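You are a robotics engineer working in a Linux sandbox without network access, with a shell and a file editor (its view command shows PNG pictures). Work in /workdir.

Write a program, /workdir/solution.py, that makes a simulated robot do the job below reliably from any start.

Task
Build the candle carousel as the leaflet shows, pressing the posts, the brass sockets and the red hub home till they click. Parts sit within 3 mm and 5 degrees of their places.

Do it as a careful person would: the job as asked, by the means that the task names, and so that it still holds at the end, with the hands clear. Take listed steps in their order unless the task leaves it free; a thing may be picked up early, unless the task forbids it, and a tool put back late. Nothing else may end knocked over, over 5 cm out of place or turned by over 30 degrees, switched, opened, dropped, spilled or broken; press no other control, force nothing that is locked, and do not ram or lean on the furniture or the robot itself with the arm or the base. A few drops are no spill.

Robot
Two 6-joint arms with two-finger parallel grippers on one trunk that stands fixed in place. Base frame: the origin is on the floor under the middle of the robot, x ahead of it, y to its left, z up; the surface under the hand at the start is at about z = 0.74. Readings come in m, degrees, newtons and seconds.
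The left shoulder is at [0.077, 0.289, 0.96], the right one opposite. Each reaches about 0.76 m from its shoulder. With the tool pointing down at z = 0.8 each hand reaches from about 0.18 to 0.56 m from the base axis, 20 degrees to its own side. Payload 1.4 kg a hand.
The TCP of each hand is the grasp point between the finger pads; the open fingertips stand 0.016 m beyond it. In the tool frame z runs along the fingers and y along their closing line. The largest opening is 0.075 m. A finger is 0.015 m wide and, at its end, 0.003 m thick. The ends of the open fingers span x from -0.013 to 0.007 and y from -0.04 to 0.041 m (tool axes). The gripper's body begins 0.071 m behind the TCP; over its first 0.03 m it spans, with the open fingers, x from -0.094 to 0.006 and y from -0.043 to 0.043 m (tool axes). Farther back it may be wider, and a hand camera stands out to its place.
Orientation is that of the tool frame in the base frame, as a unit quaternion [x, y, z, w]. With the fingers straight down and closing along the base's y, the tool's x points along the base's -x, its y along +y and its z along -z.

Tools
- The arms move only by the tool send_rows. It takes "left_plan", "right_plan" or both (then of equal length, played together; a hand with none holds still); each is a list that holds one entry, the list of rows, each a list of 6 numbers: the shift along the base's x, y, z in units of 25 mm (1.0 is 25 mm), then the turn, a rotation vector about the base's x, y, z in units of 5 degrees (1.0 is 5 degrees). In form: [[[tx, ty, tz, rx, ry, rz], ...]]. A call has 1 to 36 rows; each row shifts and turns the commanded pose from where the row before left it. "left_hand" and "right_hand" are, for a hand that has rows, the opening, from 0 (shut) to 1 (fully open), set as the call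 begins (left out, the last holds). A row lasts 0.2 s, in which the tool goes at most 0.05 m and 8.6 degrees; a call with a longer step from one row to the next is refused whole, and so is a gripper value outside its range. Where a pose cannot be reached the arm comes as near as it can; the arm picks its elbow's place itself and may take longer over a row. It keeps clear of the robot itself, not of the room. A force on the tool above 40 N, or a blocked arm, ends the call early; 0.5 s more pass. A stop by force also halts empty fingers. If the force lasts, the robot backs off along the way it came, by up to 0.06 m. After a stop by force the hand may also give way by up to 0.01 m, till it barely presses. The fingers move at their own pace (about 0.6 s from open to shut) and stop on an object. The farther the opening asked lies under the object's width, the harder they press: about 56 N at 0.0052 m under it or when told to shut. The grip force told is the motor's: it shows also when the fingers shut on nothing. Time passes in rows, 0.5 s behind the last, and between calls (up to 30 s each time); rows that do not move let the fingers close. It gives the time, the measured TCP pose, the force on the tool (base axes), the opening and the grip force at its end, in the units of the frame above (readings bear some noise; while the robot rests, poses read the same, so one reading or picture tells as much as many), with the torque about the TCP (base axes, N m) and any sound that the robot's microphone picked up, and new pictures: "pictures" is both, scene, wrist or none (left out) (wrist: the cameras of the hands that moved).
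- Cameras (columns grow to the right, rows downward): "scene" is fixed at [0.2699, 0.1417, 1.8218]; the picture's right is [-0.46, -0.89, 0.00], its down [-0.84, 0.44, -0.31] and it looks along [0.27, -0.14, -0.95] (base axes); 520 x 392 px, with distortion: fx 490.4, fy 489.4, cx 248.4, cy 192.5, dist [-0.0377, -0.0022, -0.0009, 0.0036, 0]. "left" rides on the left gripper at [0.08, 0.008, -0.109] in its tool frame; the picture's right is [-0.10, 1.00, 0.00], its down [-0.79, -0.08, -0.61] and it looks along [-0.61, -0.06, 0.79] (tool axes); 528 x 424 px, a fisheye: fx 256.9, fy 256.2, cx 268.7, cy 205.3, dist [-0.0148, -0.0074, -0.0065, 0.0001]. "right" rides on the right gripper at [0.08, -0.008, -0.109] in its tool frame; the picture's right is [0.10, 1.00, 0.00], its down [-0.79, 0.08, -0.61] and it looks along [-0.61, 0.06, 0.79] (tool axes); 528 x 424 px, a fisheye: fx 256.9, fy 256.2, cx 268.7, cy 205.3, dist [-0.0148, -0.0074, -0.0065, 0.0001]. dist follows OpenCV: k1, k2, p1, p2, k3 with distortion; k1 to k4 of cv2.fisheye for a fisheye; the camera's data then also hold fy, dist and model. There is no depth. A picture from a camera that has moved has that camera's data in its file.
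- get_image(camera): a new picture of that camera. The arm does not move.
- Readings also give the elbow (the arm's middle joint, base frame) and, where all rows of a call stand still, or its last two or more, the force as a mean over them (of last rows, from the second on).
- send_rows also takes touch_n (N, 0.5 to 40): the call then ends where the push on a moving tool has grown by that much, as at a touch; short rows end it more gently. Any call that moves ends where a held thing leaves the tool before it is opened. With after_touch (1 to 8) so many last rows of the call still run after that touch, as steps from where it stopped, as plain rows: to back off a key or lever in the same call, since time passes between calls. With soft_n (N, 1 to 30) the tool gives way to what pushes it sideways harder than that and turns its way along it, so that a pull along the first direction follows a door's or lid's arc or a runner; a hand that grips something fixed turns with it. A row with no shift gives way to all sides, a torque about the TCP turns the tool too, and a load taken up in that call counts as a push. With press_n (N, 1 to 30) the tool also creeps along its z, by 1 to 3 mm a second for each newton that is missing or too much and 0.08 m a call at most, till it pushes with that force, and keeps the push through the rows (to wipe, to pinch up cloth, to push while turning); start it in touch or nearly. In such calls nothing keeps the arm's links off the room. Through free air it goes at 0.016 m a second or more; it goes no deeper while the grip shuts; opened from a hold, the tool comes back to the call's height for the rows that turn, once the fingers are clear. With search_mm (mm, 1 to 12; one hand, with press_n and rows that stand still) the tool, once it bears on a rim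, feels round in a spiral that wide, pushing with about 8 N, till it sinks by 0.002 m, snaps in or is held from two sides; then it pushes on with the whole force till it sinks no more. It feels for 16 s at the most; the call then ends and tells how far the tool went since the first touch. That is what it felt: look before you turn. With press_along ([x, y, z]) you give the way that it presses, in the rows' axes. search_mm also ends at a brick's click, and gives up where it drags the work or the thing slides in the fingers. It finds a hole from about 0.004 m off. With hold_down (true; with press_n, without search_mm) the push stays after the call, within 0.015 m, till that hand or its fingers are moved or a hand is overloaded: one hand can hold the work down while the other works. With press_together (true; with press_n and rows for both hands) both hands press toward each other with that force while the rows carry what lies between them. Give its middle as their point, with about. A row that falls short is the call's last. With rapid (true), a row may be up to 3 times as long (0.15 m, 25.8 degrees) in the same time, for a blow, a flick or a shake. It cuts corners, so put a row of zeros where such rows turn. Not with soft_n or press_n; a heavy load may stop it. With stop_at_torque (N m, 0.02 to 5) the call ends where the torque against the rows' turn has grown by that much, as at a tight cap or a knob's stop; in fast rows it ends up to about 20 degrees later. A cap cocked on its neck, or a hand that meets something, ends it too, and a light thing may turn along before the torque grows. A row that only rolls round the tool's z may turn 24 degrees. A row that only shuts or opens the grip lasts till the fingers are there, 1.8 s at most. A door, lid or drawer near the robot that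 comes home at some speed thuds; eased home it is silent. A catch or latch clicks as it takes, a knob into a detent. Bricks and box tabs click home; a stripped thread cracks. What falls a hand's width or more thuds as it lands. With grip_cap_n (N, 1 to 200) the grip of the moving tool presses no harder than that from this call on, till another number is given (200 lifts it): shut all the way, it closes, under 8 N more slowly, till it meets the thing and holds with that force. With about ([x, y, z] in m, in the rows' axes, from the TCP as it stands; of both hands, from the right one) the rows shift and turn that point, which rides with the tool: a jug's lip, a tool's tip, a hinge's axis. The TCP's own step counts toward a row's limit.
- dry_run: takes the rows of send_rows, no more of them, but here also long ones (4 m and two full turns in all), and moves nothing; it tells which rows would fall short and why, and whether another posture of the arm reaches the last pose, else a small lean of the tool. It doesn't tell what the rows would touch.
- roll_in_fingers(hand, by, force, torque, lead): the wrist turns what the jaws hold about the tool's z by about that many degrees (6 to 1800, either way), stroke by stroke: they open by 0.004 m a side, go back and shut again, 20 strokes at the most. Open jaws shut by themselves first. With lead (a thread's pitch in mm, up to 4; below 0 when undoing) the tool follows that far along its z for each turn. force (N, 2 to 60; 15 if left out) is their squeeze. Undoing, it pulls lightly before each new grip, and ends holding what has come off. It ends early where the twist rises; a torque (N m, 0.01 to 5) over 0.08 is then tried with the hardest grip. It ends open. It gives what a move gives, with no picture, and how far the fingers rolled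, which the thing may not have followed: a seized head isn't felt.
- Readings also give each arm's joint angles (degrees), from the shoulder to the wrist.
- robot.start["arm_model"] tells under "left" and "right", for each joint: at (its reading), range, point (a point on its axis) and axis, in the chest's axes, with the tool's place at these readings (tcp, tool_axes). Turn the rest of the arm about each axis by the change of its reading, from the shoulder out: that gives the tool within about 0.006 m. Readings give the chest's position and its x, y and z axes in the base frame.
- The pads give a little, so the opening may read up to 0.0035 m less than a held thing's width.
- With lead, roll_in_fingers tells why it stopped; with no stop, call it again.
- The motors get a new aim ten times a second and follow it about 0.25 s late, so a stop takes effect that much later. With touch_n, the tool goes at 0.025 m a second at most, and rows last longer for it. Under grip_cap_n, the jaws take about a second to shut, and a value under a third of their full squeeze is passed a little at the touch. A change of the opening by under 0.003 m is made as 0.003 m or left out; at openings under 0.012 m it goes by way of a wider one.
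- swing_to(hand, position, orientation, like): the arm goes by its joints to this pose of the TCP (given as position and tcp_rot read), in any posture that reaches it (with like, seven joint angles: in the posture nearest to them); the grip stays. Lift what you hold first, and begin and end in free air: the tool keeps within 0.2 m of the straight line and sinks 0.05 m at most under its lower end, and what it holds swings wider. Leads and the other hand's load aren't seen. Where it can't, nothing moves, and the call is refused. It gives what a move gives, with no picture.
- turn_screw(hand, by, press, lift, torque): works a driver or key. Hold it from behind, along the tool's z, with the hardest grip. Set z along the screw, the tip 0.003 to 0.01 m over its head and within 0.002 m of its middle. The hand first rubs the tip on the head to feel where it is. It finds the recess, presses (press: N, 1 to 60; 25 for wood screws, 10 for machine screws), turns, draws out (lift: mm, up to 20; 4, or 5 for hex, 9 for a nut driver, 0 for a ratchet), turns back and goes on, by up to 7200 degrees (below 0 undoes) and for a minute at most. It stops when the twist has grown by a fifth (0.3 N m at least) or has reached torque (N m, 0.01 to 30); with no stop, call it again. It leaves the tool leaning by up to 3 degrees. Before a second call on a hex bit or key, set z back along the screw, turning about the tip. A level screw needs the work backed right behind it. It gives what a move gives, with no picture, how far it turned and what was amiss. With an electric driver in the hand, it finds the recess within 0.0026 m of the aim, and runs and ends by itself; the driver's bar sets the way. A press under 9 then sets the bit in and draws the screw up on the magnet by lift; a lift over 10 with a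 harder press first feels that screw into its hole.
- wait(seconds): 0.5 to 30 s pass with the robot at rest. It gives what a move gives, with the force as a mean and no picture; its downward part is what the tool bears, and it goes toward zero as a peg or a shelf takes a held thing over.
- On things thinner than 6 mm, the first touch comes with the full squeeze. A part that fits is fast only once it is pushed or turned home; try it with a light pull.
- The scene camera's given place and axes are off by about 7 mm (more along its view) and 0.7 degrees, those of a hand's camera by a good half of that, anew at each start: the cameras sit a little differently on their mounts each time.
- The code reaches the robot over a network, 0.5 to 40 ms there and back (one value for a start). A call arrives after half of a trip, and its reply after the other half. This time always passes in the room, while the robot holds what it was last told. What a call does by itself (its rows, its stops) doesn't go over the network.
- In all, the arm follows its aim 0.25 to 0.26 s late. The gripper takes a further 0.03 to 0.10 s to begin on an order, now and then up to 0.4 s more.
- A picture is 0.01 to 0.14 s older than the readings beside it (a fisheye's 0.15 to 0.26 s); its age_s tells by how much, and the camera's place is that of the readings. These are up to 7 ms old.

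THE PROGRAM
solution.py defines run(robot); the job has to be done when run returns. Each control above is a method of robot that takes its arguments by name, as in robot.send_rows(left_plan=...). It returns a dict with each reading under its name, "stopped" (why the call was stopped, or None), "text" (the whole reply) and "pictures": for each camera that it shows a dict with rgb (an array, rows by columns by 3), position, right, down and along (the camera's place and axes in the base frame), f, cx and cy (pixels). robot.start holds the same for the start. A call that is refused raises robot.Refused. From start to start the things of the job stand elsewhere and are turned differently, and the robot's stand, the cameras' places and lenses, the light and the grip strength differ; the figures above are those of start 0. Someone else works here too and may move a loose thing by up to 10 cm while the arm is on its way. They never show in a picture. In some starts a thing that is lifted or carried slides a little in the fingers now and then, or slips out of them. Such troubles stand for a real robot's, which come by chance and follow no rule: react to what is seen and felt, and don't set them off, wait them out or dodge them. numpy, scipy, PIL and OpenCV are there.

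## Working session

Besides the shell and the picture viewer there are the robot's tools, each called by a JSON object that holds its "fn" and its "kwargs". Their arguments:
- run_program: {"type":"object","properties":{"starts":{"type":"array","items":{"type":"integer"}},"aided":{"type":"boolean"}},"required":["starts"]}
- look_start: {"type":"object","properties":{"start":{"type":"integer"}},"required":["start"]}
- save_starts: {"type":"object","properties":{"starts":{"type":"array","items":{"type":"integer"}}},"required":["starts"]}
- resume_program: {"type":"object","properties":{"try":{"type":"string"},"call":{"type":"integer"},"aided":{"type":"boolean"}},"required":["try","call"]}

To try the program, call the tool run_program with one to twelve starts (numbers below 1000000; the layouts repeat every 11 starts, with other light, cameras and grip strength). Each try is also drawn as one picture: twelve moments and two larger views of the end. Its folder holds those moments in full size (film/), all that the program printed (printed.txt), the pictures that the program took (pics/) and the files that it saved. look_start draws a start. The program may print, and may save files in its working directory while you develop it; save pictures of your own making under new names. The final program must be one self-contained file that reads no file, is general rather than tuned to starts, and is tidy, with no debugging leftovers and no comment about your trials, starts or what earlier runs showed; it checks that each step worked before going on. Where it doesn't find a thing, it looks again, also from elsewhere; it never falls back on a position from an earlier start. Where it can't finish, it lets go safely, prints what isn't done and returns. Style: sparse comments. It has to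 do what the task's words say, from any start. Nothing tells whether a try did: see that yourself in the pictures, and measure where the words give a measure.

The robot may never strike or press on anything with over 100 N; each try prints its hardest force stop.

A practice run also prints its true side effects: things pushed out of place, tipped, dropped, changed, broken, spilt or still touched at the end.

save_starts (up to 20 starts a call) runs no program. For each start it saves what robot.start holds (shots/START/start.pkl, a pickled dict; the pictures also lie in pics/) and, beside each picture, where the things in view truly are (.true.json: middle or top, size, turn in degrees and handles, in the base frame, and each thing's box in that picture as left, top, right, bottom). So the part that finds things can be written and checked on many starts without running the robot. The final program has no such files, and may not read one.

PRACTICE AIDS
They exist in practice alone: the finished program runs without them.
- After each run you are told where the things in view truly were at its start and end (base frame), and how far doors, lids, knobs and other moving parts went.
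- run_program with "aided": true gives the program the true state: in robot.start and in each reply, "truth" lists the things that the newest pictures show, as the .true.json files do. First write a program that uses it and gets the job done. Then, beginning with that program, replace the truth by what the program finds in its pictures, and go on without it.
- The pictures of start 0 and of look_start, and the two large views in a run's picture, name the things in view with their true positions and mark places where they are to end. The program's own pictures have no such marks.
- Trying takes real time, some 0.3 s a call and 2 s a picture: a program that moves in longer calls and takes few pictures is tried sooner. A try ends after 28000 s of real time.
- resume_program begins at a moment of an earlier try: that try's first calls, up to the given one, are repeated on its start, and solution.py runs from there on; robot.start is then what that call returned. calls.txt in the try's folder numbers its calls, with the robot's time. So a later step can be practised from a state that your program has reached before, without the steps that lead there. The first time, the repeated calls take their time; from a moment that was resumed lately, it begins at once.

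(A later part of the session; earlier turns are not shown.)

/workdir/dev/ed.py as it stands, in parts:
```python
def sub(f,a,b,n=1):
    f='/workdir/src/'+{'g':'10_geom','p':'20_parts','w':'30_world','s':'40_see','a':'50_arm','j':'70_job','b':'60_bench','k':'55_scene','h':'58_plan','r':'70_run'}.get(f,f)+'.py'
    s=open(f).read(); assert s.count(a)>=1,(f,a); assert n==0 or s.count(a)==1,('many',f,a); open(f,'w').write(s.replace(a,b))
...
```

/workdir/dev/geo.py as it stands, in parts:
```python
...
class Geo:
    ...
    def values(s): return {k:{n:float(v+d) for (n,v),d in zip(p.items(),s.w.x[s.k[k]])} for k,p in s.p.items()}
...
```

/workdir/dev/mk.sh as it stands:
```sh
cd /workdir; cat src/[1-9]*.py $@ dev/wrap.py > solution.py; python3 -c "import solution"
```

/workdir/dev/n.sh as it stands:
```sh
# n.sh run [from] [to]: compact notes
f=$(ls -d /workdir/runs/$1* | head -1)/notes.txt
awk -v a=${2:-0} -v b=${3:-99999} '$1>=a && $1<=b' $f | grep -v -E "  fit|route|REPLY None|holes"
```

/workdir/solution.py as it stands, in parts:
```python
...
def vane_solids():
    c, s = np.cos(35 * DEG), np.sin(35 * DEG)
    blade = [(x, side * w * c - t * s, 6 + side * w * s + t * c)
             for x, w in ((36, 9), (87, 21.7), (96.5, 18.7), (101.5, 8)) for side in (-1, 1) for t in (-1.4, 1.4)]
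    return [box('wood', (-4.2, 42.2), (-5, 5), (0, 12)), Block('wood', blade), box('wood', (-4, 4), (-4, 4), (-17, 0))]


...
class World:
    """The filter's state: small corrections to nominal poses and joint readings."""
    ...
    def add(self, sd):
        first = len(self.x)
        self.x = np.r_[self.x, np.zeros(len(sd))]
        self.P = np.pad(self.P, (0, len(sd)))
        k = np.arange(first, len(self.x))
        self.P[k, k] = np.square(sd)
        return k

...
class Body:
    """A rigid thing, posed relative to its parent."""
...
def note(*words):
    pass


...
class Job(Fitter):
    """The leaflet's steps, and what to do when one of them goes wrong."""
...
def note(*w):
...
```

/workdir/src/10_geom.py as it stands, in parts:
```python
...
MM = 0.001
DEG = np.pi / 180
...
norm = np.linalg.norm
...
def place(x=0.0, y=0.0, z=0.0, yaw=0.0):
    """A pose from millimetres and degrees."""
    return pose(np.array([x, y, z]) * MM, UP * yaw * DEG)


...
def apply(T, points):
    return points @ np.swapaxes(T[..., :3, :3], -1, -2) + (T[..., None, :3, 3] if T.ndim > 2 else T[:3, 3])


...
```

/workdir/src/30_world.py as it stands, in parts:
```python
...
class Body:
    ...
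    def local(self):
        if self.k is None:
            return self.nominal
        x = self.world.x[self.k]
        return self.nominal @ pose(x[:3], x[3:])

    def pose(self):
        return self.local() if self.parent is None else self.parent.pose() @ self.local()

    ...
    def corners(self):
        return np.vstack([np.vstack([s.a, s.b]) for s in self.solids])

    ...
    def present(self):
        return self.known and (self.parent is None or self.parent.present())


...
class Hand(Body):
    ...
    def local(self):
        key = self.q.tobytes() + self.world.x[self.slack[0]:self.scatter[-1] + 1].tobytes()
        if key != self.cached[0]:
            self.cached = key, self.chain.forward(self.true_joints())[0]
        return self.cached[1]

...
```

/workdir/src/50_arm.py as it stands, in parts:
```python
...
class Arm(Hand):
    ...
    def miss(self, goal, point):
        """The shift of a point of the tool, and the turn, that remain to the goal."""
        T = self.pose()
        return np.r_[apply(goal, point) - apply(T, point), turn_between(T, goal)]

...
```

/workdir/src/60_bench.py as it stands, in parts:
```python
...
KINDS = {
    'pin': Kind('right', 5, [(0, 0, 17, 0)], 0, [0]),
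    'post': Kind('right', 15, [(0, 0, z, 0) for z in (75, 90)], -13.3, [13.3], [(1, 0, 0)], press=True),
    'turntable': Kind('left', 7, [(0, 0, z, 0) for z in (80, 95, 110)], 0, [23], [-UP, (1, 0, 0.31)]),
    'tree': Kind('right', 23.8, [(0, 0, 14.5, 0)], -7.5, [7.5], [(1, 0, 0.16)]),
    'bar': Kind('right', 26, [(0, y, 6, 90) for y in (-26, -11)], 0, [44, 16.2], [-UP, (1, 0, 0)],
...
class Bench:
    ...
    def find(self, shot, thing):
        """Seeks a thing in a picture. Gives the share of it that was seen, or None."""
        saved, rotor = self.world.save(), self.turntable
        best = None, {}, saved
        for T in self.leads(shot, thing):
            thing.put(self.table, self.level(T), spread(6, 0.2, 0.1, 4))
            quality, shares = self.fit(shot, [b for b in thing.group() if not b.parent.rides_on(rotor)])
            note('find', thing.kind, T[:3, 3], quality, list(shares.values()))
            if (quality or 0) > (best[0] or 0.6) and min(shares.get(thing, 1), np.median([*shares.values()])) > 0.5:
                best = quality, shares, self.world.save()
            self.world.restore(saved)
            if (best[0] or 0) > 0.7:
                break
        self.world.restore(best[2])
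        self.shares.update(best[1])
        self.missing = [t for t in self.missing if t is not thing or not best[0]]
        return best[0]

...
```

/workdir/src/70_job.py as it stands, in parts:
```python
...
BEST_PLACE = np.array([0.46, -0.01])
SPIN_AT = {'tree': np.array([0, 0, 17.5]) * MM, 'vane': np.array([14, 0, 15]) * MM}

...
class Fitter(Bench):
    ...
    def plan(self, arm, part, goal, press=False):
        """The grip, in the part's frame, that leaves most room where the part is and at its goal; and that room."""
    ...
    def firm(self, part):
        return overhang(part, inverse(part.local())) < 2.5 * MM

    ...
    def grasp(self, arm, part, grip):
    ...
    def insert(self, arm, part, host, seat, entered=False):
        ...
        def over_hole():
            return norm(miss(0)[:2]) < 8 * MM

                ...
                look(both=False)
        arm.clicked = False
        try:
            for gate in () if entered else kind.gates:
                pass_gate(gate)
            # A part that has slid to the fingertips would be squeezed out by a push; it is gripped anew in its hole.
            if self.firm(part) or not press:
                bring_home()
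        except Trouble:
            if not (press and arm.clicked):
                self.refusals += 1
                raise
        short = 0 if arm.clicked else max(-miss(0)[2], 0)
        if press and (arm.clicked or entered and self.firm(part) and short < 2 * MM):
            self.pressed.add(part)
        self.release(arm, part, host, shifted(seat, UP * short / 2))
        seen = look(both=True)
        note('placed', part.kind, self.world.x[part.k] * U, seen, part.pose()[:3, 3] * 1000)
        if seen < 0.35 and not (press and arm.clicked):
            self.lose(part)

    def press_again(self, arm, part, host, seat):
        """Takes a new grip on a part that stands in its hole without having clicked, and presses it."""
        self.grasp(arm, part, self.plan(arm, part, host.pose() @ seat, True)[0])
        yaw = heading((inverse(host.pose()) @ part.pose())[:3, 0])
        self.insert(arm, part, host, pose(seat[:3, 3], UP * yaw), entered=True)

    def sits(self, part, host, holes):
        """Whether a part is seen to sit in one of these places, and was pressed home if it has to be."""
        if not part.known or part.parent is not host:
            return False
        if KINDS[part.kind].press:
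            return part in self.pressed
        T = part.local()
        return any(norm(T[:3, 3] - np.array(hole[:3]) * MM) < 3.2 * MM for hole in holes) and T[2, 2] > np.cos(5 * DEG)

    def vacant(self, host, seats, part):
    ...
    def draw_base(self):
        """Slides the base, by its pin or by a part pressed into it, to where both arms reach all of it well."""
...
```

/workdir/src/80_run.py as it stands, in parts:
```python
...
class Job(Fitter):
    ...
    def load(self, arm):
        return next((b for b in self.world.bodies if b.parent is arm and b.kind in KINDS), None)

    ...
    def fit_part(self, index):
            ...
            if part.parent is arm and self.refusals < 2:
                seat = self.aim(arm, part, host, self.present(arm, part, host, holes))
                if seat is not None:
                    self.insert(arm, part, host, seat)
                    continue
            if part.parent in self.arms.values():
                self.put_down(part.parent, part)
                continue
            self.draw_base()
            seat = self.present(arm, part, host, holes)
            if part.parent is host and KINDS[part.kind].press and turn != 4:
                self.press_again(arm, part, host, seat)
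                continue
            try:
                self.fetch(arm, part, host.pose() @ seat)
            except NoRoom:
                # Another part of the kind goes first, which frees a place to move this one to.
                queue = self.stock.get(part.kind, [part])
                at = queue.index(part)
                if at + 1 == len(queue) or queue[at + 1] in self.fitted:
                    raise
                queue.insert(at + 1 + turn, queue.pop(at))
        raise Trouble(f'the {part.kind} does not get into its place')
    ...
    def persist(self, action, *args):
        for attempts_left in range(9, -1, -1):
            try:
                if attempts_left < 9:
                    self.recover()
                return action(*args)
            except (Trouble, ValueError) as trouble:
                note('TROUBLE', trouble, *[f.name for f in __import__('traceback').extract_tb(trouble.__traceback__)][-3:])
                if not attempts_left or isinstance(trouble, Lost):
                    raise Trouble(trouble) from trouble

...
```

```bash
cd /workdir/dev; export OMP_NUM_THREADS=1; cp -r ../src /tmp/src_036; python3 - <<'E'
from ed import *
sub('j','''        except Trouble:
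            if not (press and arm.clicked):
                self.refusals += 1
                raise
        short = 0 if arm.clicked else max(-miss(0)[2], 0)
        if press and (arm.clicked or entered and self.firm(part) and short < 2 * MM):
''','''        except Trouble:
            stuck = part.kind in LIFTS_ROTOR and over_hole() and miss(kind.depth)[2] > 6 * MM
            if not (stuck or press and arm.clicked):
                self.refusals += 1
                raise
        short = 0 if arm.clicked else max(-miss(0)[2], 0)
        if press and arm.clicked or entered and self.firm(part) and short < 2 * MM:
''')
sub('j','''    def press_again(self, arm, part, host, seat):
        """Takes a new grip on a part that stands in its hole without having clicked, and presses it."""
        self.grasp(arm, part, self.plan(arm, part, host.pose() @ seat, True)[0])
''','''    def press_again(self, arm, part, host, holes):
        """Takes a new grip on a part that stands in its hole without being home, and presses it."""
        seat = min((place(*hole) for hole in holes), key=lambda seat: norm((seat - part.local())[:3, 3]))
        self.grasp(arm, part, self.plan(arm, part, host.pose() @ seat, KINDS[part.kind].press)[0])
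''')
sub('j','''        if KINDS[part.kind].press:
            return part in self.pressed
        T = part.local()
        return any(norm(T[:3, 3] - np.array(hole[:3]) * MM) < 3.2 * MM for hole in holes) and T[2, 2] > np.cos(5 * DEG)
''','''        if KINDS[part.kind].press or part in self.pressed:
            return part in self.pressed
        # The cameras tell the height of a part's middle better than that of its end.
        T, middle = part.local(), part.corners().mean(0)
        at = np.r_[T[:2, 3], (apply(T, middle) - middle)[2]]
        return any(norm(at - np.array(hole[:3]) * MM) < 3.2 * MM for hole in holes) and T[2, 2] > np.cos(5 * DEG)
''')
sub('j','''SPIN_AT = {''','''# Once these stick in their holes they are not drawn out again, as they would lift the turntable along.
LIFTS_ROTOR = ('hub', 'vane')
SPIN_AT = {''')
sub('80_run','''            self.draw_base()
            seat = self.present(arm, part, host, holes)
            if part.parent is host and KINDS[part.kind].press and turn != 4:
                self.press_again(arm, part, host, seat)
                continue
            try:
''','''            self.draw_base()
            if part.parent is host and (part.kind in LIFTS_ROTOR or KINDS[part.kind].press and turn != 4):
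                self.press_again(arm, part, host, holes)
                continue
            seat = self.present(arm, part, host, holes)
            try:
''')
sub('80_run','except (Trouble, ValueError) as trouble','except (Trouble, ValueError, LookupError) as trouble')
sub('b','''            if (quality or 0) > (best[0] or 0.6) and min(shares.get(thing, 1), np.median([*shares.values()])) > 0.5:
''','''            whole = shares and min(shares.get(thing, 1), np.median([*shares.values()])) > 0.5
            if whole and (quality or 0) > (best[0] or 0.6):
''')
E
grep -n "def corners" -A6 ../src/30_world.py; cat wrap.py; python3 t59.py vane 033 036 | tail -20
```

```text
65:    def corners(self):
66-        return np.vstack([np.vstack([s.a, s.b]) for s in self.solids])
67-
68-    def rides_on(self, other):
69-        return self is other or self.parent is not None and self.parent.rides_on(other)
70-
71-    def group(self):


# ---- development wrapper
import sys as _sys, pickle as _pk, time as _tm, os as _os, traceback as _tb, base64 as _b64
_KEYS = ('stopped', 'text', 'taken', 'truth', 'pictures', 'clock', 'wall')
class _Rec:
    def __init__(s, robot, start):
        s.r = robot; s.start = start; s.Refused = robot.Refused; s.log = [('start', {}, start)]; s.n = 0
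    def __getattr__(s, name):
        def f(**k):
            r = getattr(s.r, name)(**k); s.n += 1; r['wall'] = _tm.time()
            s.log.append((name, k, {a: ({c: {x: y for x, y in p.items() if x != 'rgb'} for c, p in b.items()} if a == 'pictures' else b) for a, b in r.items() if a != 'text' or r.get('stopped') or 'reach' in b}))
            if r.get('stopped') or any(k not in _KEYS and not k.startswith(('left', 'right', 'chest')) for k in r): note('REPLY', r.get('stopped'), {k: v for k, v in r.items() if k not in _KEYS and not k.startswith(('left', 'right', 'chest'))})
            return r
        return f
_T0 = _tm.time(); _LOG = []; _SNAP = []; _STATE = []; _CK = {}
def _f(v):
    if isinstance(v, (float, np.floating)): return '%.3g' % v
    if isinstance(v, (list, tuple)): return '[' + ' '.join(_f(a) for a in v) + ']'
    if isinstance(v, np.ndarray): return '[' + ' '.join('%.1f' % a if abs(v).max() > 1.5 else '%.2f' % a for a in v.ravel()) + ']'
    return str(v)
def note(*w):
    if w[0] == 'fit':
        _, shot, bodies, res = w
        if sum(c for s, c in res) < 1: return
        cam = shot.camera.parent.side if shot.camera.parent else 'scene'
        w = ['  fit', cam, ' '.join('%s:%.2f/%d' % (b.kind[:4], s, c) for b, (s, c) in zip(bodies, res) if c > 0), 's%.1f' % getattr(shot, 'surprise', 0)]
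        if hasattr(shot, 'last'):
            o, wt, seen, fit = shot.last; _SNAP.append((REC.n, cam, w[2], (o['uv'] + o['normal'] * fit[:, None]).astype('f2'), wt.astype('f2'), o['plain']))
    _LOG.append('%d %s' % (REC.n, ' '.join(_f(a) for a in w))); open('live.txt', 'a').write(_LOG[-1] + '\n')
def _state(W):
    return [(None if b.parent is None else W.bodies.index(b.parent), b.nominal, b.known) for b in W.bodies]
_match = Shot.match; _QUIET = []; _DISC = []
def _m(s, bodies):
    if _QUIET: return _match(s, bodies)
    W = s.world; first = not _STATE or _STATE[-1][0] != REC.n
    _STATE.append((REC.n, W.bodies.index(s.camera), [W.bodies.index(b) for b in bodies], W.x.copy(), W.P.astype('f4') if first else None,
                   _state(W), [(b.q, b.play, b.width) for b in W.bodies if b.kind == 'hand'], s.camera.balance, W.focus))
    out = _match(s, bodies); _STATE[-1] += (W.x.copy(),)
    return out
Shot.match = _m
_shot = Bench.shot
def _sh(job, name):
    shot = _shot(job, name); shot.call, shot.name, shot.gains = REC.n, name, shot.camera.balance; return shot
Bench.shot = _sh
_discover = Job.discover
def _dc(job, part, shots, seats, poses, least):
    W = job.world; ix = W.bodies.index
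    rec = dict(n=REC.n, part=ix(part), shots=[(s.call, s.name, s.gains, s.camera.nominal if s.camera.kind == 'still' else None) for s in shots], x=W.x.copy(), P=W.P.copy(),
               bodies=_state(W), hands=[(b.q, b.play, b.width) for b in W.bodies if b.kind == 'hand'], seats=[(ix(h), s) for h, s in seats], poses=poses, least=least)
    _QUIET.append(1)
    try: return _discover(job, part, shots, seats, poses, least)
    finally: _QUIET.pop(); rec['result'] = (part.known, ix(part.parent), part.local()); _DISC.append(rec)
Job.discover = _dc
_ARM = ('q', 'play', 'width', 'breakaway', 'command', 'doubt', 'gripping')
_fit_part = Job.fit_part
def _ids(W, bs): return [W.bodies.index(b) for b in bs]
def _fp(job, index):
    W = job.world; global STEP; STEP = index
    if any(c['done'] == index for c in _CK.values()): return _fit_part(job, index)
    _CK[REC.n] = dict(n=REC.n, missing=_ids(W, job.missing), fitted=_ids(W, job.fitted), pressed=_ids(W, job.pressed), stock={k: _ids(W, v) for k, v in job.stock.items()},
                      drawn_to=job.drawn_to, x=W.x.copy(), P=W.P.copy(), bodies=_state(W), done=index,
                      arms={s: {k: np.copy(getattr(m, k)) if k not in ('width', 'gripping') else getattr(m, k) for k in _ARM} for s, m in job.arms.items()},
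                      balance={c: getattr(b, 'balance', None) for c, b in job.cameras.items()}, rnd=RANDOM.bit_generator.state)
    note('STEP', index, job.steps()[index][0].kind, 'cpu %.0f wall %.0f' % (_tm.process_time(), _tm.time() - _T0))
    return _fit_part(job, index)
Job.fit_part = _fp
_init = Job.__init__
def _i(job, robot):
    _init(job, robot)
    if RESUME:
        c, W = RESUME[1], job.world; W.x, W.P = c['x'], c['P']; RANDOM.bit_generator.state = c['rnd']; job.missing = [W.bodies[i] for i in c['missing']]; job.drawn_to = c['drawn_to']
        if 'fitted' in c:
            job.fitted, job.pressed = ({W.bodies[i] for i in c[k]} for k in ('fitted', 'pressed')); job.stock = {k: [W.bodies[i] for i in v] for k, v in c['stock'].items()}
        else:
            job.fitted = {s[0] for s in job.steps()[:c['done']]}; job.pressed = set(job.fitted)
        for b, (p, nom, kn) in zip(W.bodies, c['bodies']): b.parent, b.nominal, b.known = None if p is None else W.bodies[p], nom, kn
        for s, m in job.arms.items():
            m.__dict__.update(c['arms'][s])
            for f, sg in zip(m.fingers, (-1, 1)): f.nominal = pose((0, sg * m.width / 2, 0))
        for n, b in c['balance'].items():
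            if b is not None: job.cameras[n].balance = b
Job.__init__ = _i
RESUME = _pk.loads(_b64.b64decode(RESUME)) if 'RESUME' in globals() else None
_run = run
def run(robot):
    global REC
    REC = _Rec(robot, RESUME[0] if RESUME else robot.start); np.set_printoptions(precision=2, suppress=True, linewidth=190)
    if RESUME: REC.n = RESUME[1]['n']; REC.log += [('', {}, {})] * REC.n
    try: _run(REC)
    except Exception: print(' < '.join(f.name for f in _tb.extract_tb(_sys.exc_info()[2])[::-1][:5]), _tb.format_exc().strip().split('\n')[-1]); open('tb.txt', 'w').write(_tb.format_exc())
    finally:
        for n, v in dict(log=REC.log, snap=_SNAP, state=_STATE, ck=_CK, disc=_DISC).items(): _pk.dump(v, open(n + '.pkl', 'wb'))
        open('notes.txt', 'w').write('\n'.join(_LOG) + '\n'); print('cpu %.0f calls %d' % (_tm.process_time(), REC.n))
# ---- practice only: lets go of a part on purpose, to try the recovery
DROPS = globals().get('DROPS', {}); STEP = None; _RNG = None; _LEFT = {}
_send = Arm.send
def _sd(arm, commands, **opt):
    global _RNG
    if _RNG is None: _RNG = np.random.default_rng([int(REC.start['pictures']['scene']['rgb'].sum()), globals().get('SEED', 0)])
    part = next((b for b in arm.world.bodies if b.parent is arm and b.kind in KINDS), None)
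    frames = [f.name for f in _tb.extract_stack()]
    if part and STEP in DROPS and arm.gripping and len(commands) > 5 and 'drag' not in frames and 'draw_vane' not in frames and 'follow' in frames:
        key = STEP
        if key not in _LEFT: _LEFT[key] = _RNG.uniform(*DROPS[key])
        if 0 <= _LEFT[key] < 1:
            cut = int(2 + _LEFT[key] * (len(commands) - 4)); _LEFT[key] = -1
            _send(arm, commands[:cut]); hand = arm.side + '_hand'
            _send(arm, np.vstack([commands[cut:cut + 2], commands[cut + 1]]), **{hand: min((arm.width + 0.014) / FULL_WIDTH, 1)})
            _send(arm, arm.command[None] + 0, **{hand: min((arm.width + 0.004) / FULL_WIDTH, 1)})
            _send(arm, arm.q[None], **{hand: 0.0}); arm.doubt = 400 * arm.DRIFT
            note('INJECT', part.kind, part.pose()[:3, 3] * 1000, arm.width)
            raise Trouble('injected drop')
        _LEFT[key] -= 1
    return _send(arm, commands, **opt)
Arm.send = _sd
if DROPS:
    _persist = Job.persist
    def _ps(job, action, *args):
        try: return _persist(job, action, *args)
        except Trouble as t:
            if action != job.fit_part: raise
            note('FAILED', args, t); print('FAILED', args, t); job.fitted.add(job.steps()[args[0]][0])
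            for arm in job.arms.values():
                if job.load(arm): job.lose(job.load(arm)); arm.set_width(arm.width + 0.016)
    Job.persist = _ps
123 Counter({('15', '|'): 23, ('16', '|'): 22, ('14', '|'): 20, ('18', '|'): 20, ('17', '|'): 19, ('19', '|'): 19})
036_start89 16 8 | [-3.8, 0.7, 3.6] [-12.5, -2.6, -7.3] [-14.6, -3.2, -6.4]
14 before [ 0.4 -0.5  9. ]±[0.8 0.6 2.9] down [-1.1  0.  -1.7]±[0.7 0.9 0.4] end [-1.7  1.4 -0.5]±[0.6 0.6 0.4]
15 before [ 0.5 -0.3  7.6]±[1.  0.4 2.4] down [-0.2  0.1 -1.2]±[1.3 0.9 0.6] end [-0.5  0.9 -0.2]±[1.4 1.1 0.4]
16 before [ 0.2 -0.2  7.6]±[1.  0.7 2.6] down [-1.1  0.3 -1.6]±[2.6 1.  1.3] end [-1.5  1.2 -0.5]±[2.9 1.3 1.3]
17 before [ 0.2 -0.2  7.3]±[0.6 0.7 2.1] down [-0.5  0.4 -1.3]±[0.6 0.7 0.5] end [-0.9  1.5 -0.2]±[0.6 1.  0.5]
18 before [ 0.7 -0.3  7.8]±[0.6 0.7 2.4] down [-0.3 -0.1 -1.3]±[0.6 0.6 0.5] end [-0.7  1.1 -0.2]±[0.7 0.6 0.4]
19 before [ 0.4 -0.2  7.6]±[0.8 0.4 2.7] down [-0.5 -0.1 -1.3]±[0.6 0.5 0.5] end [-0.8  0.8 -0.4]±[0.8 0.7 0.5]
```

```bash
cd /workdir/dev; export OMP_NUM_THREADS=1; cat > /tmp/cfg.py <<'E'
_sits = Job.sits; _ALARMED = set()
def _s(job, part, host, holes):
    ok = _sits(job, part, host, holes)
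    if ok and STEP in (13, 14, 16, 19) and STEP not in _ALARMED:
        _ALARMED.add(STEP); job.pressed.discard(part); note('FALSE ALARM'); return False
    return ok
Job.sits = _s
E
sh mk.sh /tmp/cfg.py; cd ..; python3 -c "
import solution as s, numpy as np
w=s.World(); b=s.Body(w,'vane',s.vane_solids()); print(b.corners().mean(0))"; awk 'length>120' src/*.py
```

```text
[4.48750000e-02 1.62630326e-19 2.37500000e-03]
                note('TROUBLE', trouble, *[f.name for f in __import__('traceback').extract_tb(trouble.__traceback__)][-3:])
```

{"fn": "run_program", "kwargs": {"starts": [89,95,96], "aided": true}}

```text
start 89: the program ran to its end; ended at 1745 s after 1070 calls; force stops 0; side effects: none; picture: runs/037_start89/film.png
truly, at the start (base frame, m): carousel base middle [0.502, -0.034, 0.765], turned -93.0 degrees; turntable middle [0.562, 0.169, 0.825], turned -93.0 degrees; fir tree middle [0.571, -0.233, 0.785], turned -7.0 degrees; small candle middle [0.608, -0.363, 0.782], turned -7.0 degrees; fir tree middle [0.566, -0.282, 0.785], turned -7.0 degrees; small candle middle [0.603, -0.413, 0.782], turned -7.0 degrees; fir tree middle [0.56, -0.332, 0.785], turned -7.0 degrees; small candle middle [0.597, -0.462, 0.782], turned -7.0 degrees; cross bar middle [0.384, -0.299, 0.746], turned -80.0 degrees; vane middle [0.37, 0.376, 0.766], turned 16.0 degrees; vane middle [0.383, 0.332, 0.766], turned 16.0 degrees; vane middle [0.395, 0.289, 0.766], turned 16.0 degrees; vane middle [0.408, 0.246, 0.766], turned 16.0 degrees; vane middle [0.42, 0.203, 0.766], turned 16.0 degrees; vane middle [0.433, 0.16, 0.766], turned 16.0 degrees; turned post middle [0.62, -0.264, 0.828], turned -7.0 degrees
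truly, at the end (base frame, m): carousel base middle [0.466, -0.022, 0.765], turned -100.0 degrees; turntable middle [0.466, -0.022, 0.853], turned 29.0 degrees; fir tree middle [0.484, -0.054, 0.802], turned 92.0 degrees; small candle middle [0.555, -0.038, 0.804], turned 68.0 degrees; fir tree middle [0.429, -0.021, 0.802], turned 20.0 degrees; small candle middle [0.428, 0.06, 0.804], turned 39.0 degrees; fir tree middle [0.486, 0.01, 0.802], turned -15.0 degrees; small candle middle [0.402, -0.085, 0.804], turned 33.0 degrees; cross bar middle [0.467, -0.022, 0.9], turned 80.0 degrees; vane middle [0.511, -0.072, 0.947], turned -49.0 degrees; vane middle [0.532, -0.009, 0.947], turned 11.0 degrees; vane middle [0.488, 0.042, 0.947], turned 71.0 degrees; vane middle [0.422, 0.029, 0.947], turned 131.0 degrees; vane middle [0.4, -0.035, 0.947], turned -169.0 degrees; vane middle [0.445, -0.085, 0.947], turned -109.0 degrees; turned post middle [0.453, -0.099, 0.83], turned 17.0 degrees
The carousel is built.
cpu 212 calls 1070

start 95: the program ran to its end; ended at 1803 s after 1149 calls; force stops 0; side effects: none; picture: runs/037_start95/film.png
truly, at the start (base frame, m): carousel base middle [0.493, -0.041, 0.765], turned -95.0 degrees; turntable middle [0.595, 0.155, 0.825], turned -90.0 degrees; fir tree middle [0.559, -0.237, 0.785], turned -9.0 degrees; small candle middle [0.592, -0.369, 0.782], turned -9.0 degrees; fir tree middle [0.551, -0.287, 0.785], turned -9.0 degrees; small candle middle [0.584, -0.418, 0.782], turned -9.0 degrees; fir tree middle [0.544, -0.336, 0.785], turned -9.0 degrees; small candle middle [0.577, -0.468, 0.782], turned -9.0 degrees; cross bar middle [0.365, -0.303, 0.746], turned -75.0 degrees; vane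 middle [0.481, 0.386, 0.766], turned -6.0 degrees; vane middle [0.477, 0.341, 0.766], turned -6.0 degrees; vane middle [0.472, 0.297, 0.766], turned -6.0 degrees; vane middle [0.468, 0.252, 0.766], turned -6.0 degrees; vane middle [0.463, 0.207, 0.766], turned -6.0 degrees; vane middle [0.458, 0.162, 0.766], turned -6.0 degrees; turned post middle [0.606, -0.27, 0.828], turned -9.0 degrees
truly, at the end (base frame, m): carousel base middle [0.466, -0.021, 0.765], turned -97.0 degrees; turntable middle [0.466, -0.021, 0.853], turned 24.0 degrees; fir tree middle [0.48, -0.055, 0.802], turned 103.0 degrees; small candle middle [0.555, -0.032, 0.804], turned 78.0 degrees; fir tree middle [0.429, -0.017, 0.802], turned 34.0 degrees; small candle middle [0.422, 0.058, 0.804], turned 39.0 degrees; fir tree middle [0.488, 0.009, 0.802], turned -50.0 degrees; small candle middle [0.406, -0.089, 0.804], turned 31.0 degrees; cross bar middle [0.466, -0.021, 0.9], turned 83.0 degrees; vane middle [0.512, -0.07, 0.947], turned -47.0 degrees; vane middle [0.531, -0.006, 0.947], turned 13.0 degrees; vane middle [0.485, 0.043, 0.947], turned 73.0 degrees; vane middle [0.42, 0.028, 0.947], turned 133.0 degrees; vane middle [0.4, -0.036, 0.947], turned -167.0 degrees; vane middle [0.446, -0.085, 0.947], turned -107.0 degrees; turned post middle [0.457, -0.098, 0.83], turned 17.0 degrees
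The carousel is built.
cpu 217 calls 1149

start 96: the program ran to its end; ended at 1854 s after 1179 calls; force stops 0; side effects: none; picture: runs/037_start96/film.png
truly, at the start (base frame, m): carousel base middle [0.53, -0.028, 0.765], turned -91.0 degrees; turntable middle [0.554, 0.179, 0.825], turned -92.0 degrees; fir tree middle [0.505, -0.203, 0.785], turned 7.0 degrees; small candle middle [0.571, -0.321, 0.782], turned 7.0 degrees; fir tree middle [0.511, -0.253, 0.785], turned 7.0 degrees; small candle middle [0.577, -0.37, 0.782], turned 7.0 degrees; fir tree middle [0.517, -0.302, 0.785], turned 7.0 degrees; small candle middle [0.583, -0.42, 0.782], turned 7.0 degrees; cross bar middle [0.395, -0.323, 0.746], turned -90.0 degrees; vane middle [0.362, 0.387, 0.766], turned 10.0 degrees; vane middle [0.37, 0.342, 0.766], turned 10.0 degrees; vane middle [0.378, 0.298, 0.766], turned 10.0 degrees; vane middle [0.385, 0.254, 0.766], turned 10.0 degrees; vane middle [0.393, 0.209, 0.766], turned 10.0 degrees; vane middle [0.401, 0.165, 0.766], turned 10.0 degrees; turned post middle [0.56, -0.222, 0.828], turned 7.0 degrees
truly, at the end (base frame, m): carousel base middle [0.471, -0.016, 0.765], turned -98.0 degrees; turntable middle [0.471, -0.016, 0.853], turned 108.0 degrees; fir tree middle [0.506, -0.005, 0.802], turned 165.0 degrees; small candle middle [0.56, -0.029, 0.804], turned 79.0 degrees; fir tree middle [0.463, -0.052, 0.802], turned 165.0 degrees; small candle middle [0.43, 0.064, 0.803], turned 40.0 degrees; fir tree middle [0.444, 0.009, 0.802], turned -75.0 degrees; small candle middle [0.409, -0.081, 0.804], turned 42.0 degrees; cross bar middle [0.471, -0.016, 0.9], turned -98.0 degrees; vane middle [0.51,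 -0.071, 0.947], turned -55.0 degrees; vane middle [0.538, -0.01, 0.947], turned 5.0 degrees; vane middle [0.499, 0.045, 0.947], turned 65.0 degrees; vane middle [0.432, 0.039, 0.947], turned 125.0 degrees; vane middle [0.404, -0.022, 0.947], turned -175.0 degrees; vane middle [0.443, -0.077, 0.947], turned -115.0 degrees; turned post middle [0.46, -0.093, 0.83], turned 26.0 degrees
The carousel is built.
cpu 254 calls 1179
```

```bash
cd /workdir/dev; for s in 89 95 96; do echo == $s; grep -E "TROUBLE|discovered|turn over" ../runs/037_start$s/notes.txt | cut -c1-160; grep -v "  fit" ../runs/037_start$s/notes.txt | grep -A12 "FALSE ALARM" | grep -E "FALSE|plan|grip miss|down|seated|placed|push" | cut -c1-130 | head -34; done
```

```text
== 89
650 FALSE ALARM
650 plan hub 4 20.8 20.8
667 grip miss [-2.6 1.6 -1.7 0.4 0.5 -0.0]
670 down [-0.48 0.62 0.74 -0.03 0.37 0.04]
671 push 19 [-0.07 0.08] [466.9 -23.6 940.6] False
672 push 25 [-0.08 0.11] [467.6 -23.7 941.0] False
674 push 30 [-1.13 0.70] [466.9 -23.2 940.3] False
723 FALSE ALARM
723 plan vane 10 12.5 13.4
865 FALSE ALARM
865 plan vane 9 9.55 10.4
876 grip miss [0.14 -0.55 0.13 0.29 -0.28 -0.01]
1042 FALSE ALARM
1042 plan vane 9 8.65 9.46
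1053 grip miss [-0.27 0.88 -0.29 -0.06 0.29 -0.03]
== 95
717 FALSE ALARM
717 plan hub 4 20.8 20.8
781 FALSE ALARM
781 plan vane 10 13.9 13.6
790 grip miss [-0.03 -0.96 0.11 -0.11 -0.29 0.05]
922 FALSE ALARM
922 plan vane 9 11.1 10.8
1115 FALSE ALARM
1115 plan vane 9 9.16 9.94
== 96
483 TROUBLE the right arm fell short: the arm would meet the other arm follow _sd send
509 TROUBLE the right arm fell short: the arm would meet the other arm follow _sd send
702 FALSE ALARM
702 plan hub 2 20.8 20.8
718 grip miss [-0.5 0.4 -3.8 0.5 1.0 0.0]
721 down [-0.29 -0.70 1.29 0.08 0.23 -0.06]
722 push 19 [-0.03 -0.07] [467.7 -15.7 943.2] False
723 push 25 [-0.09 -0.06] [467.8 -15.5 943.2] False
724 push 30 [-0.41 -0.32] [467.3 -15.1 943.4] False
726 push 35 [-0.21 -0.78] [466.5 -15.4 941.9] False
791 FALSE ALARM
791 plan vane 8 14 13.9
932 FALSE ALARM
932 plan vane 7 12.4 12.3
1146 FALSE ALARM
1146 plan vane 7 10.2 11
```

View /workdir/runs/037_start89/film.png

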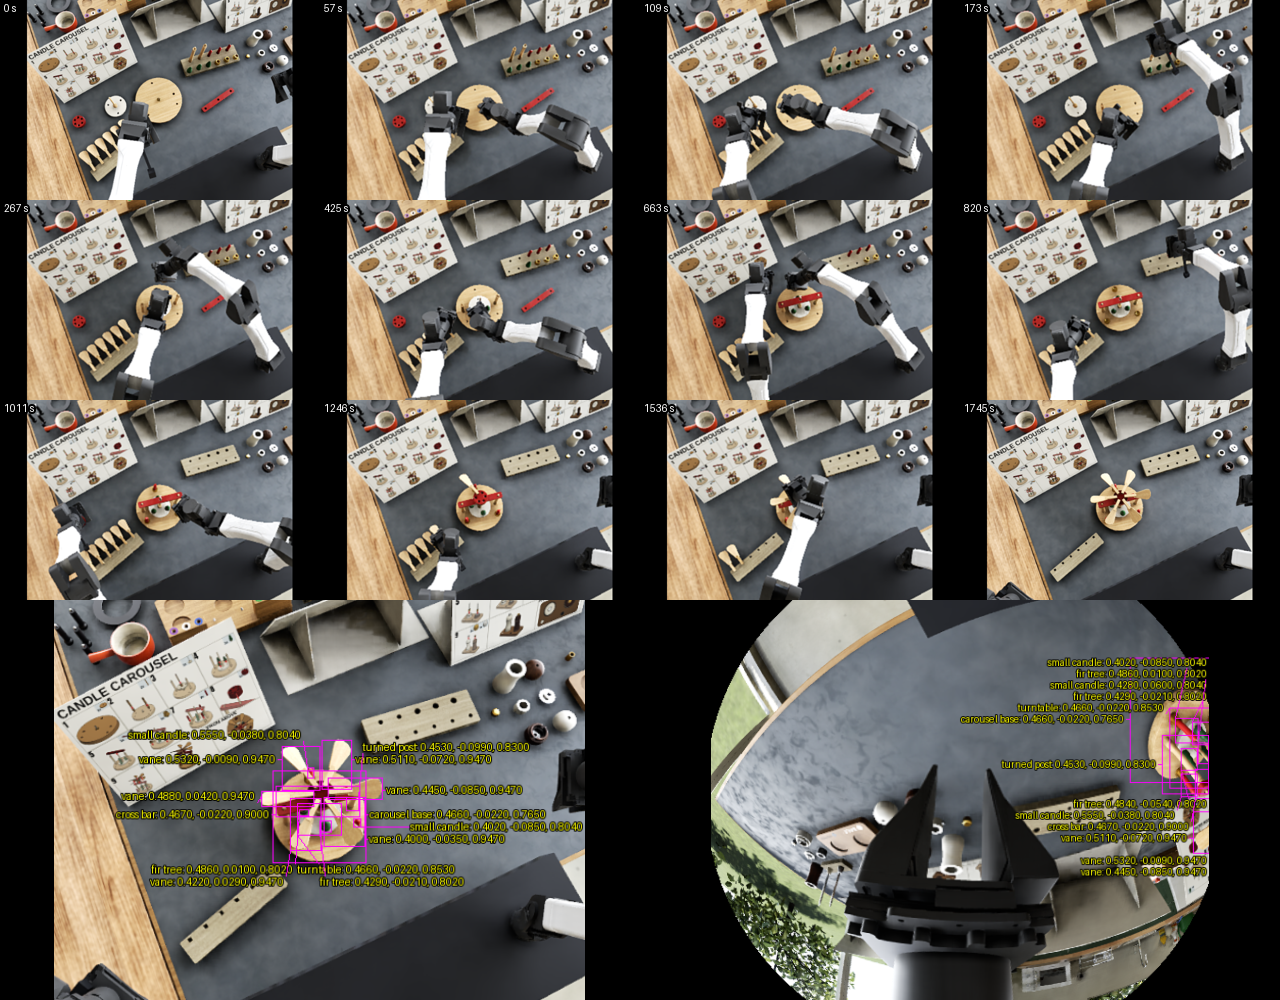

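```bash
cd /workdir/dev; for s in 89 95 96; do echo == $s; grep -E "^[0-9]+ (FALSE|down|seated|placed)" ../runs/037_start$s/notes.txt | grep -A3 "FALSE ALARM" | cut -c1-130 | grep -v '^--'; done; sh n.sh 037_start96 455 520 | grep -v guess | cut -c1-150
```

```text
== 89
650 FALSE ALARM
670 down [-0.48 0.62 0.74 -0.03 0.37 0.04]
676 seated [-0.78 0.42 0.38 -0.13 0.25 0.00] [0.00 0.00 0.00 0.00 0.00 0.00]
680 placed hub [0.30 -0.16 -0.42 0.45 -0.42 -0.31] 0.877 [467.6 -23.9 919.7]
723 FALSE ALARM
738 down [0.9 1.6 0.4 0.2 0.1 0.4]
738 seated [0.9 1.6 0.4 0.2 0.1 0.4] [0.00 0.00 0.00 0.00 0.00 0.00]
742 placed vane [-0.0 -0.3 2.8 -1.7 3.3 0.1] 0.705 [476.7 -40.4 946.6]
865 FALSE ALARM
879 down [0.36 -1.18 0.11 -0.16 -0.31 -0.10]
879 seated [0.36 -1.18 0.11 -0.16 -0.31 -0.10] [0.00 0.00 0.00 0.00 0.00 0.00]
883 placed vane [0.02 0.15 -0.65 -0.65 1.17 -0.12] 0.699 [481.9 -36.5 943.2]
1042 FALSE ALARM
1056 down [0.36 0.50 -0.20 -0.05 0.10 0.01]
1056 seated [0.36 0.50 -0.20 -0.05 0.10 0.01] [0.00 0.00 0.00 0.00 0.00 0.00]
1060 placed vane [0.10 -0.15 -0.72 -0.63 1.39 0.02] 0.542 [480.2 -38.4 943.3]
== 95
717 FALSE ALARM
732 down [-0.65 0.07 0.37 -0.17 0.35 -0.05]
738 seated [-0.27 0.77 0.36 -0.24 0.27 0.03] [0.00 0.00 0.00 0.00 0.00 0.00]
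742 placed hub [0.25 -0.18 -0.33 0.37 -0.40 -0.01] 0.881 [465.3 -19.3 919.9]
781 FALSE ALARM
793 down [-1.2 -0.9 -3.4 0.1 0.3 0.1]
795 seated [0.3 1.1 -2.1 0.5 -0.1 0.6] [0.00 0.00 0.00 0.00 0.00 0.00]
799 placed vane [0.1 -0.2 1.7 -0.7 3.6 -0.7] 0.711 [475.8 -34.3 947.0]
922 FALSE ALARM
942 down [-1.0 -0.8 -3.9 0.0 0.1 -0.2]
944 seated [-0.4 1.9 -2.9 0.3 -0.3 0.2] [0.00 0.00 0.00 0.00 0.00 0.00]
948 placed vane [0.0 0.0 -2.3 -0.2 0.9 -0.2] 0.7 [478.4 -32.4 943.1]
1115 FALSE ALARM
1135 down [-0.08 -0.10 -0.46 0.10 0.26 0.02]
1135 seated [-0.08 -0.10 -0.46 0.10 0.26 0.02] [0.00 0.00 0.00 0.00 0.00 0.00]
1139 placed vane [0.04 -0.09 -0.86 -0.29 1.14 0.45] 0.739 [477.2 -32.9 943.4]
== 96
702 FALSE ALARM
721 down [-0.29 -0.70 1.29 0.08 0.23 -0.06]
726 seated [0.49 -0.67 0.94 0.35 0.53 -0.05] [0.00 0.00 0.00 0.00 0.00 0.00]
730 placed hub [0.11 -0.23 -0.67 -0.18 -0.35 -0.38] 0.856 [468.6 -18.6 919.3]
791 FALSE ALARM
810 down [-0.4 1.1 -4.2 0.4 0.5 -0.0]
812 seated [-1.1 1.4 -2.4 0.2 0.5 -0.1] [0.00 0.00 0.00 0.00 0.00 0.00]
816 placed vane [-0.14 -0.28 -1.46 -0.51 0.83 -0.07] 0.712 [486.2 -25.1 943.2]
932 FALSE ALARM
947 down [0.1 0.6 -4.7 0.4 0.2 -0.0]
949 seated [0.3 1.9 -3.4 0.3 -0.3 0.2] [0.00 0.00 0.00 0.00 0.00 0.00]
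953 placed vane [0.1 -0.1 0.9 -2.3 3.2 0.3] 0.726 [482.2 -32.7 946.2]
1146 FALSE ALARM
1165 down [-0.50 -0.37 -1.18 0.33 0.34 -0.09]
1166 seated [0.27 0.77 0.35 0.52 0.02 0.16] [0.00 0.00 0.00 0.00 0.00 0.00]
1170 placed vane [0.04 -0.29 -0.82 -1.06 0.81 0.06] 0.685 [479.2 -33.7 942.8]
455 wiggle [-0.0 0.2 4.0 0.7 -0.6 -0.4]
455 down [-0.0 0.2 -6.6 0.7 -0.6 -0.4]
456 push 19 [-0.00 0.00] [424.2 59.0 784.7] True
456 seated [1.29 0.89 -0.44 0.89 -1.08 -0.24] [-0.8 0.3 0.3 -0.7 -2.3 0.0]
461 placed socket [-0.4 0.1 0.5 0.9 1.6 -0.0] 0.794 [427.1 62.0 763.1]
461 STEP 9 socket cpu 118 wall 664
461 plan socket 11 10.5 7.66
461 withdraw [-24.7 6.0 15.9]
464 withdraw [-2.5 3.2 -0.0]
473 grip miss [0.54 -0.14 0.85 0.04 -0.07 -0.04]
475 width 0.0192
477 in hand [0.46 -0.08 0.60 0.11 -0.13 0.00] 0.812
477 aim [6.0] -0.718
477 outlook left 2.29 13
478 withdraw [-0.0 0.0 10.0]
483 TROUBLE the right arm fell short: the arm would meet the other arm follow _sd send
488 aim [7.7] -0.716
488 outlook left 2.85 4
495 hover [-0.6 -3.4 -6.4 0.3 -0.3 0.0] 2.12
499 hover [-3.3 -3.6 -8.7 0.6 1.0 0.2] 0.815
502 aligned [-0.3 -0.3 0.7 1.6 0.1 0.3] -8.54
503 dip [-0.3 0.4 2.0 1.9 0.1 0.3]
504 wiggle [-0.3 0.4 3.4 1.9 0.0 0.3]
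505 push 19 [-0.00 0.00] [400.6 -79.3 788.6] False
505 pushed [0.3 -0.7 6.0 1.7 -0.2 0.2]
505 down [0.3 -0.7 -4.6 1.7 -0.2 0.2]
506 push 19 [0.02 -0.04] [400.7 -79.3 784.7] True
506 seated [0.30 -0.86 -0.56 1.31 -0.54 0.34] [0.96 -0.26 0.30 -0.48 -0.04 0.05]
509 TROUBLE the right arm fell short: the arm would meet the other arm follow _sd send
513 shifted tray 0.49 0.635
514 withdraw [-21.0 -16.9 42.1]
515 STEP 10 candle cpu 131 wall 745
515 plan candle 28 20.8 19.2
```

```bash
cd /workdir/dev; cat > t62.py <<'E'
# end state against the truth
import glob,pickle,sys,numpy as np
for d in sorted(sum((glob.glob('/workdir/runs/'+p+'*') for p in sys.argv[1:]),[])):
    try: L=pickle.load(open(d+'/log.pkl','rb'))
    except Exception: continue
    T=next((e[2]['truth'] for e in L[::-1] if len(e[2].get('truth') or [])>=15),None)
    if T is None: print(d[-12:],'no truth'); continue
    out=[]
    for name in ('turned post','turntable','fir tree','cross bar','small candle','vane'):
        t=[a for a in T if a['name']==name]
        out.append('%s %d z%.0f-%.0f t%.0f'%(name.split()[-1][:5],len(t),min(a['centre'][2] for a in t)*1e3,max(a['centre'][2] for a in t)*1e3,max(a.get('tilt',0) for a in t)) if t else name+' -')
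    snaps=sum('snap' in str(e[2].get('heard')) for e in L)
    print(d[-12:],' | '.join(out),'snaps',snaps)
E
python3 t62.py 036 037
```

```text
/036_start82 post 1 z830-830 t0 | turnt 1 z853-853 t0 | tree 3 z802-802 t0 | bar 1 z900-900 t0 | candl 3 z804-804 t1 | vane 6 z947-947 t2 snaps 6
/036_start83 post 1 z830-830 t0 | turnt 1 z853-853 t0 | tree 3 z802-802 t0 | bar 1 z900-900 t0 | candl 3 z804-804 t0 | vane 6 z947-947 t2 snaps 6
/036_start85 post 1 z830-830 t0 | turnt 1 z853-853 t0 | tree 3 z802-802 t0 | bar 1 z900-900 t0 | candl 3 z804-804 t1 | vane 6 z947-947 t2 snaps 6
/036_start86 post 1 z830-830 t0 | turnt 1 z853-853 t0 | tree 3 z802-802 t0 | bar 1 z900-900 t0 | candl 3 z804-804 t0 | vane 6 z947-947 t2 snaps 6
/036_start87 post 1 z830-830 t0 | turnt 1 z853-853 t0 | tree 3 z802-802 t0 | bar 1 z900-900 t0 | candl 3 z804-804 t1 | vane 6 z947-947 t2 snaps 6
/036_start88 post 1 z830-830 t0 | turnt 1 z853-853 t0 | tree 3 z802-802 t0 | bar 1 z900-900 t0 | candl 3 z803-804 t0 | vane 6 z947-947 t2 snaps 6
/036_start89 post 2 z830-830 t0 | turnt 1 z794-794 t107 | tree 3 z751-775 t99 | bar 1 z776-776 t108 | candl 2 z804-805 t1 | vane 6 z751-803 t138 snaps 6
/036_start90 post 1 z830-830 t0 | turnt 1 z853-853 t0 | tree 3 z802-802 t0 | bar 1 z900-900 t0 | candl 3 z804-804 t1 | vane 6 z947-947 t2 snaps 6
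/036_start91 post 1 z830-830 t0 | turnt 1 z853-853 t0 | tree 3 z802-802 t0 | bar 1 z900-900 t0 | candl 3 z804-804 t1 | vane 6 z947-947 t2 snaps 6
/036_start92 post 1 z830-830 t0 | turnt 1 z853-853 t0 | tree 3 z802-802 t0 | bar 1 z900-900 t0 | candl 3 z804-804 t1 | vane 6 z947-947 t2 snaps 6
/036_start93 post 1 z830-830 t0 | turnt 1 z853-853 t0 | tree 3 z802-802 t0 | bar 1 z900-900 t0 | candl 3 z804-804 t0 | vane 6 z947-947 t2 snaps 6
/036_start94 post 1 z830-830 t0 | turnt 1 z853-853 t0 | tree 3 z802-802 t0 | bar 1 z900-900 t0 | candl 3 z804-804 t1 | vane 6 z947-947 t2 snaps 6
/037_start89 post 1 z830-830 t0 | turnt 1 z853-853 t0 | tree 3 z802-802 t0 | bar 1 z900-900 t0 | candl 3 z804-804 t1 | vane 6 z947-947 t2 snaps 6
/037_start95 post 1 z830-830 t0 | turnt 1 z853-853 t0 | tree 3 z802-802 t0 | bar 1 z900-900 t0 | candl 3 z804-804 t1 | vane 6 z947-947 t2 snaps 6
/037_start96 post 1 z830-830 t0 | turnt 1 z853-853 t0 | tree 3 z802-802 t0 | bar 1 z900-900 t0 | candl 3 z803-804 t0 | vane 6 z947-947 t2 snaps 6
```

```bash
cd /workdir/dev; sh mk.sh; cp -r ../src /tmp/src_038; python3 final.py /tmp/final_038.py
```

```text
unused def run
2360 lines; longest 120 over 130: []
```

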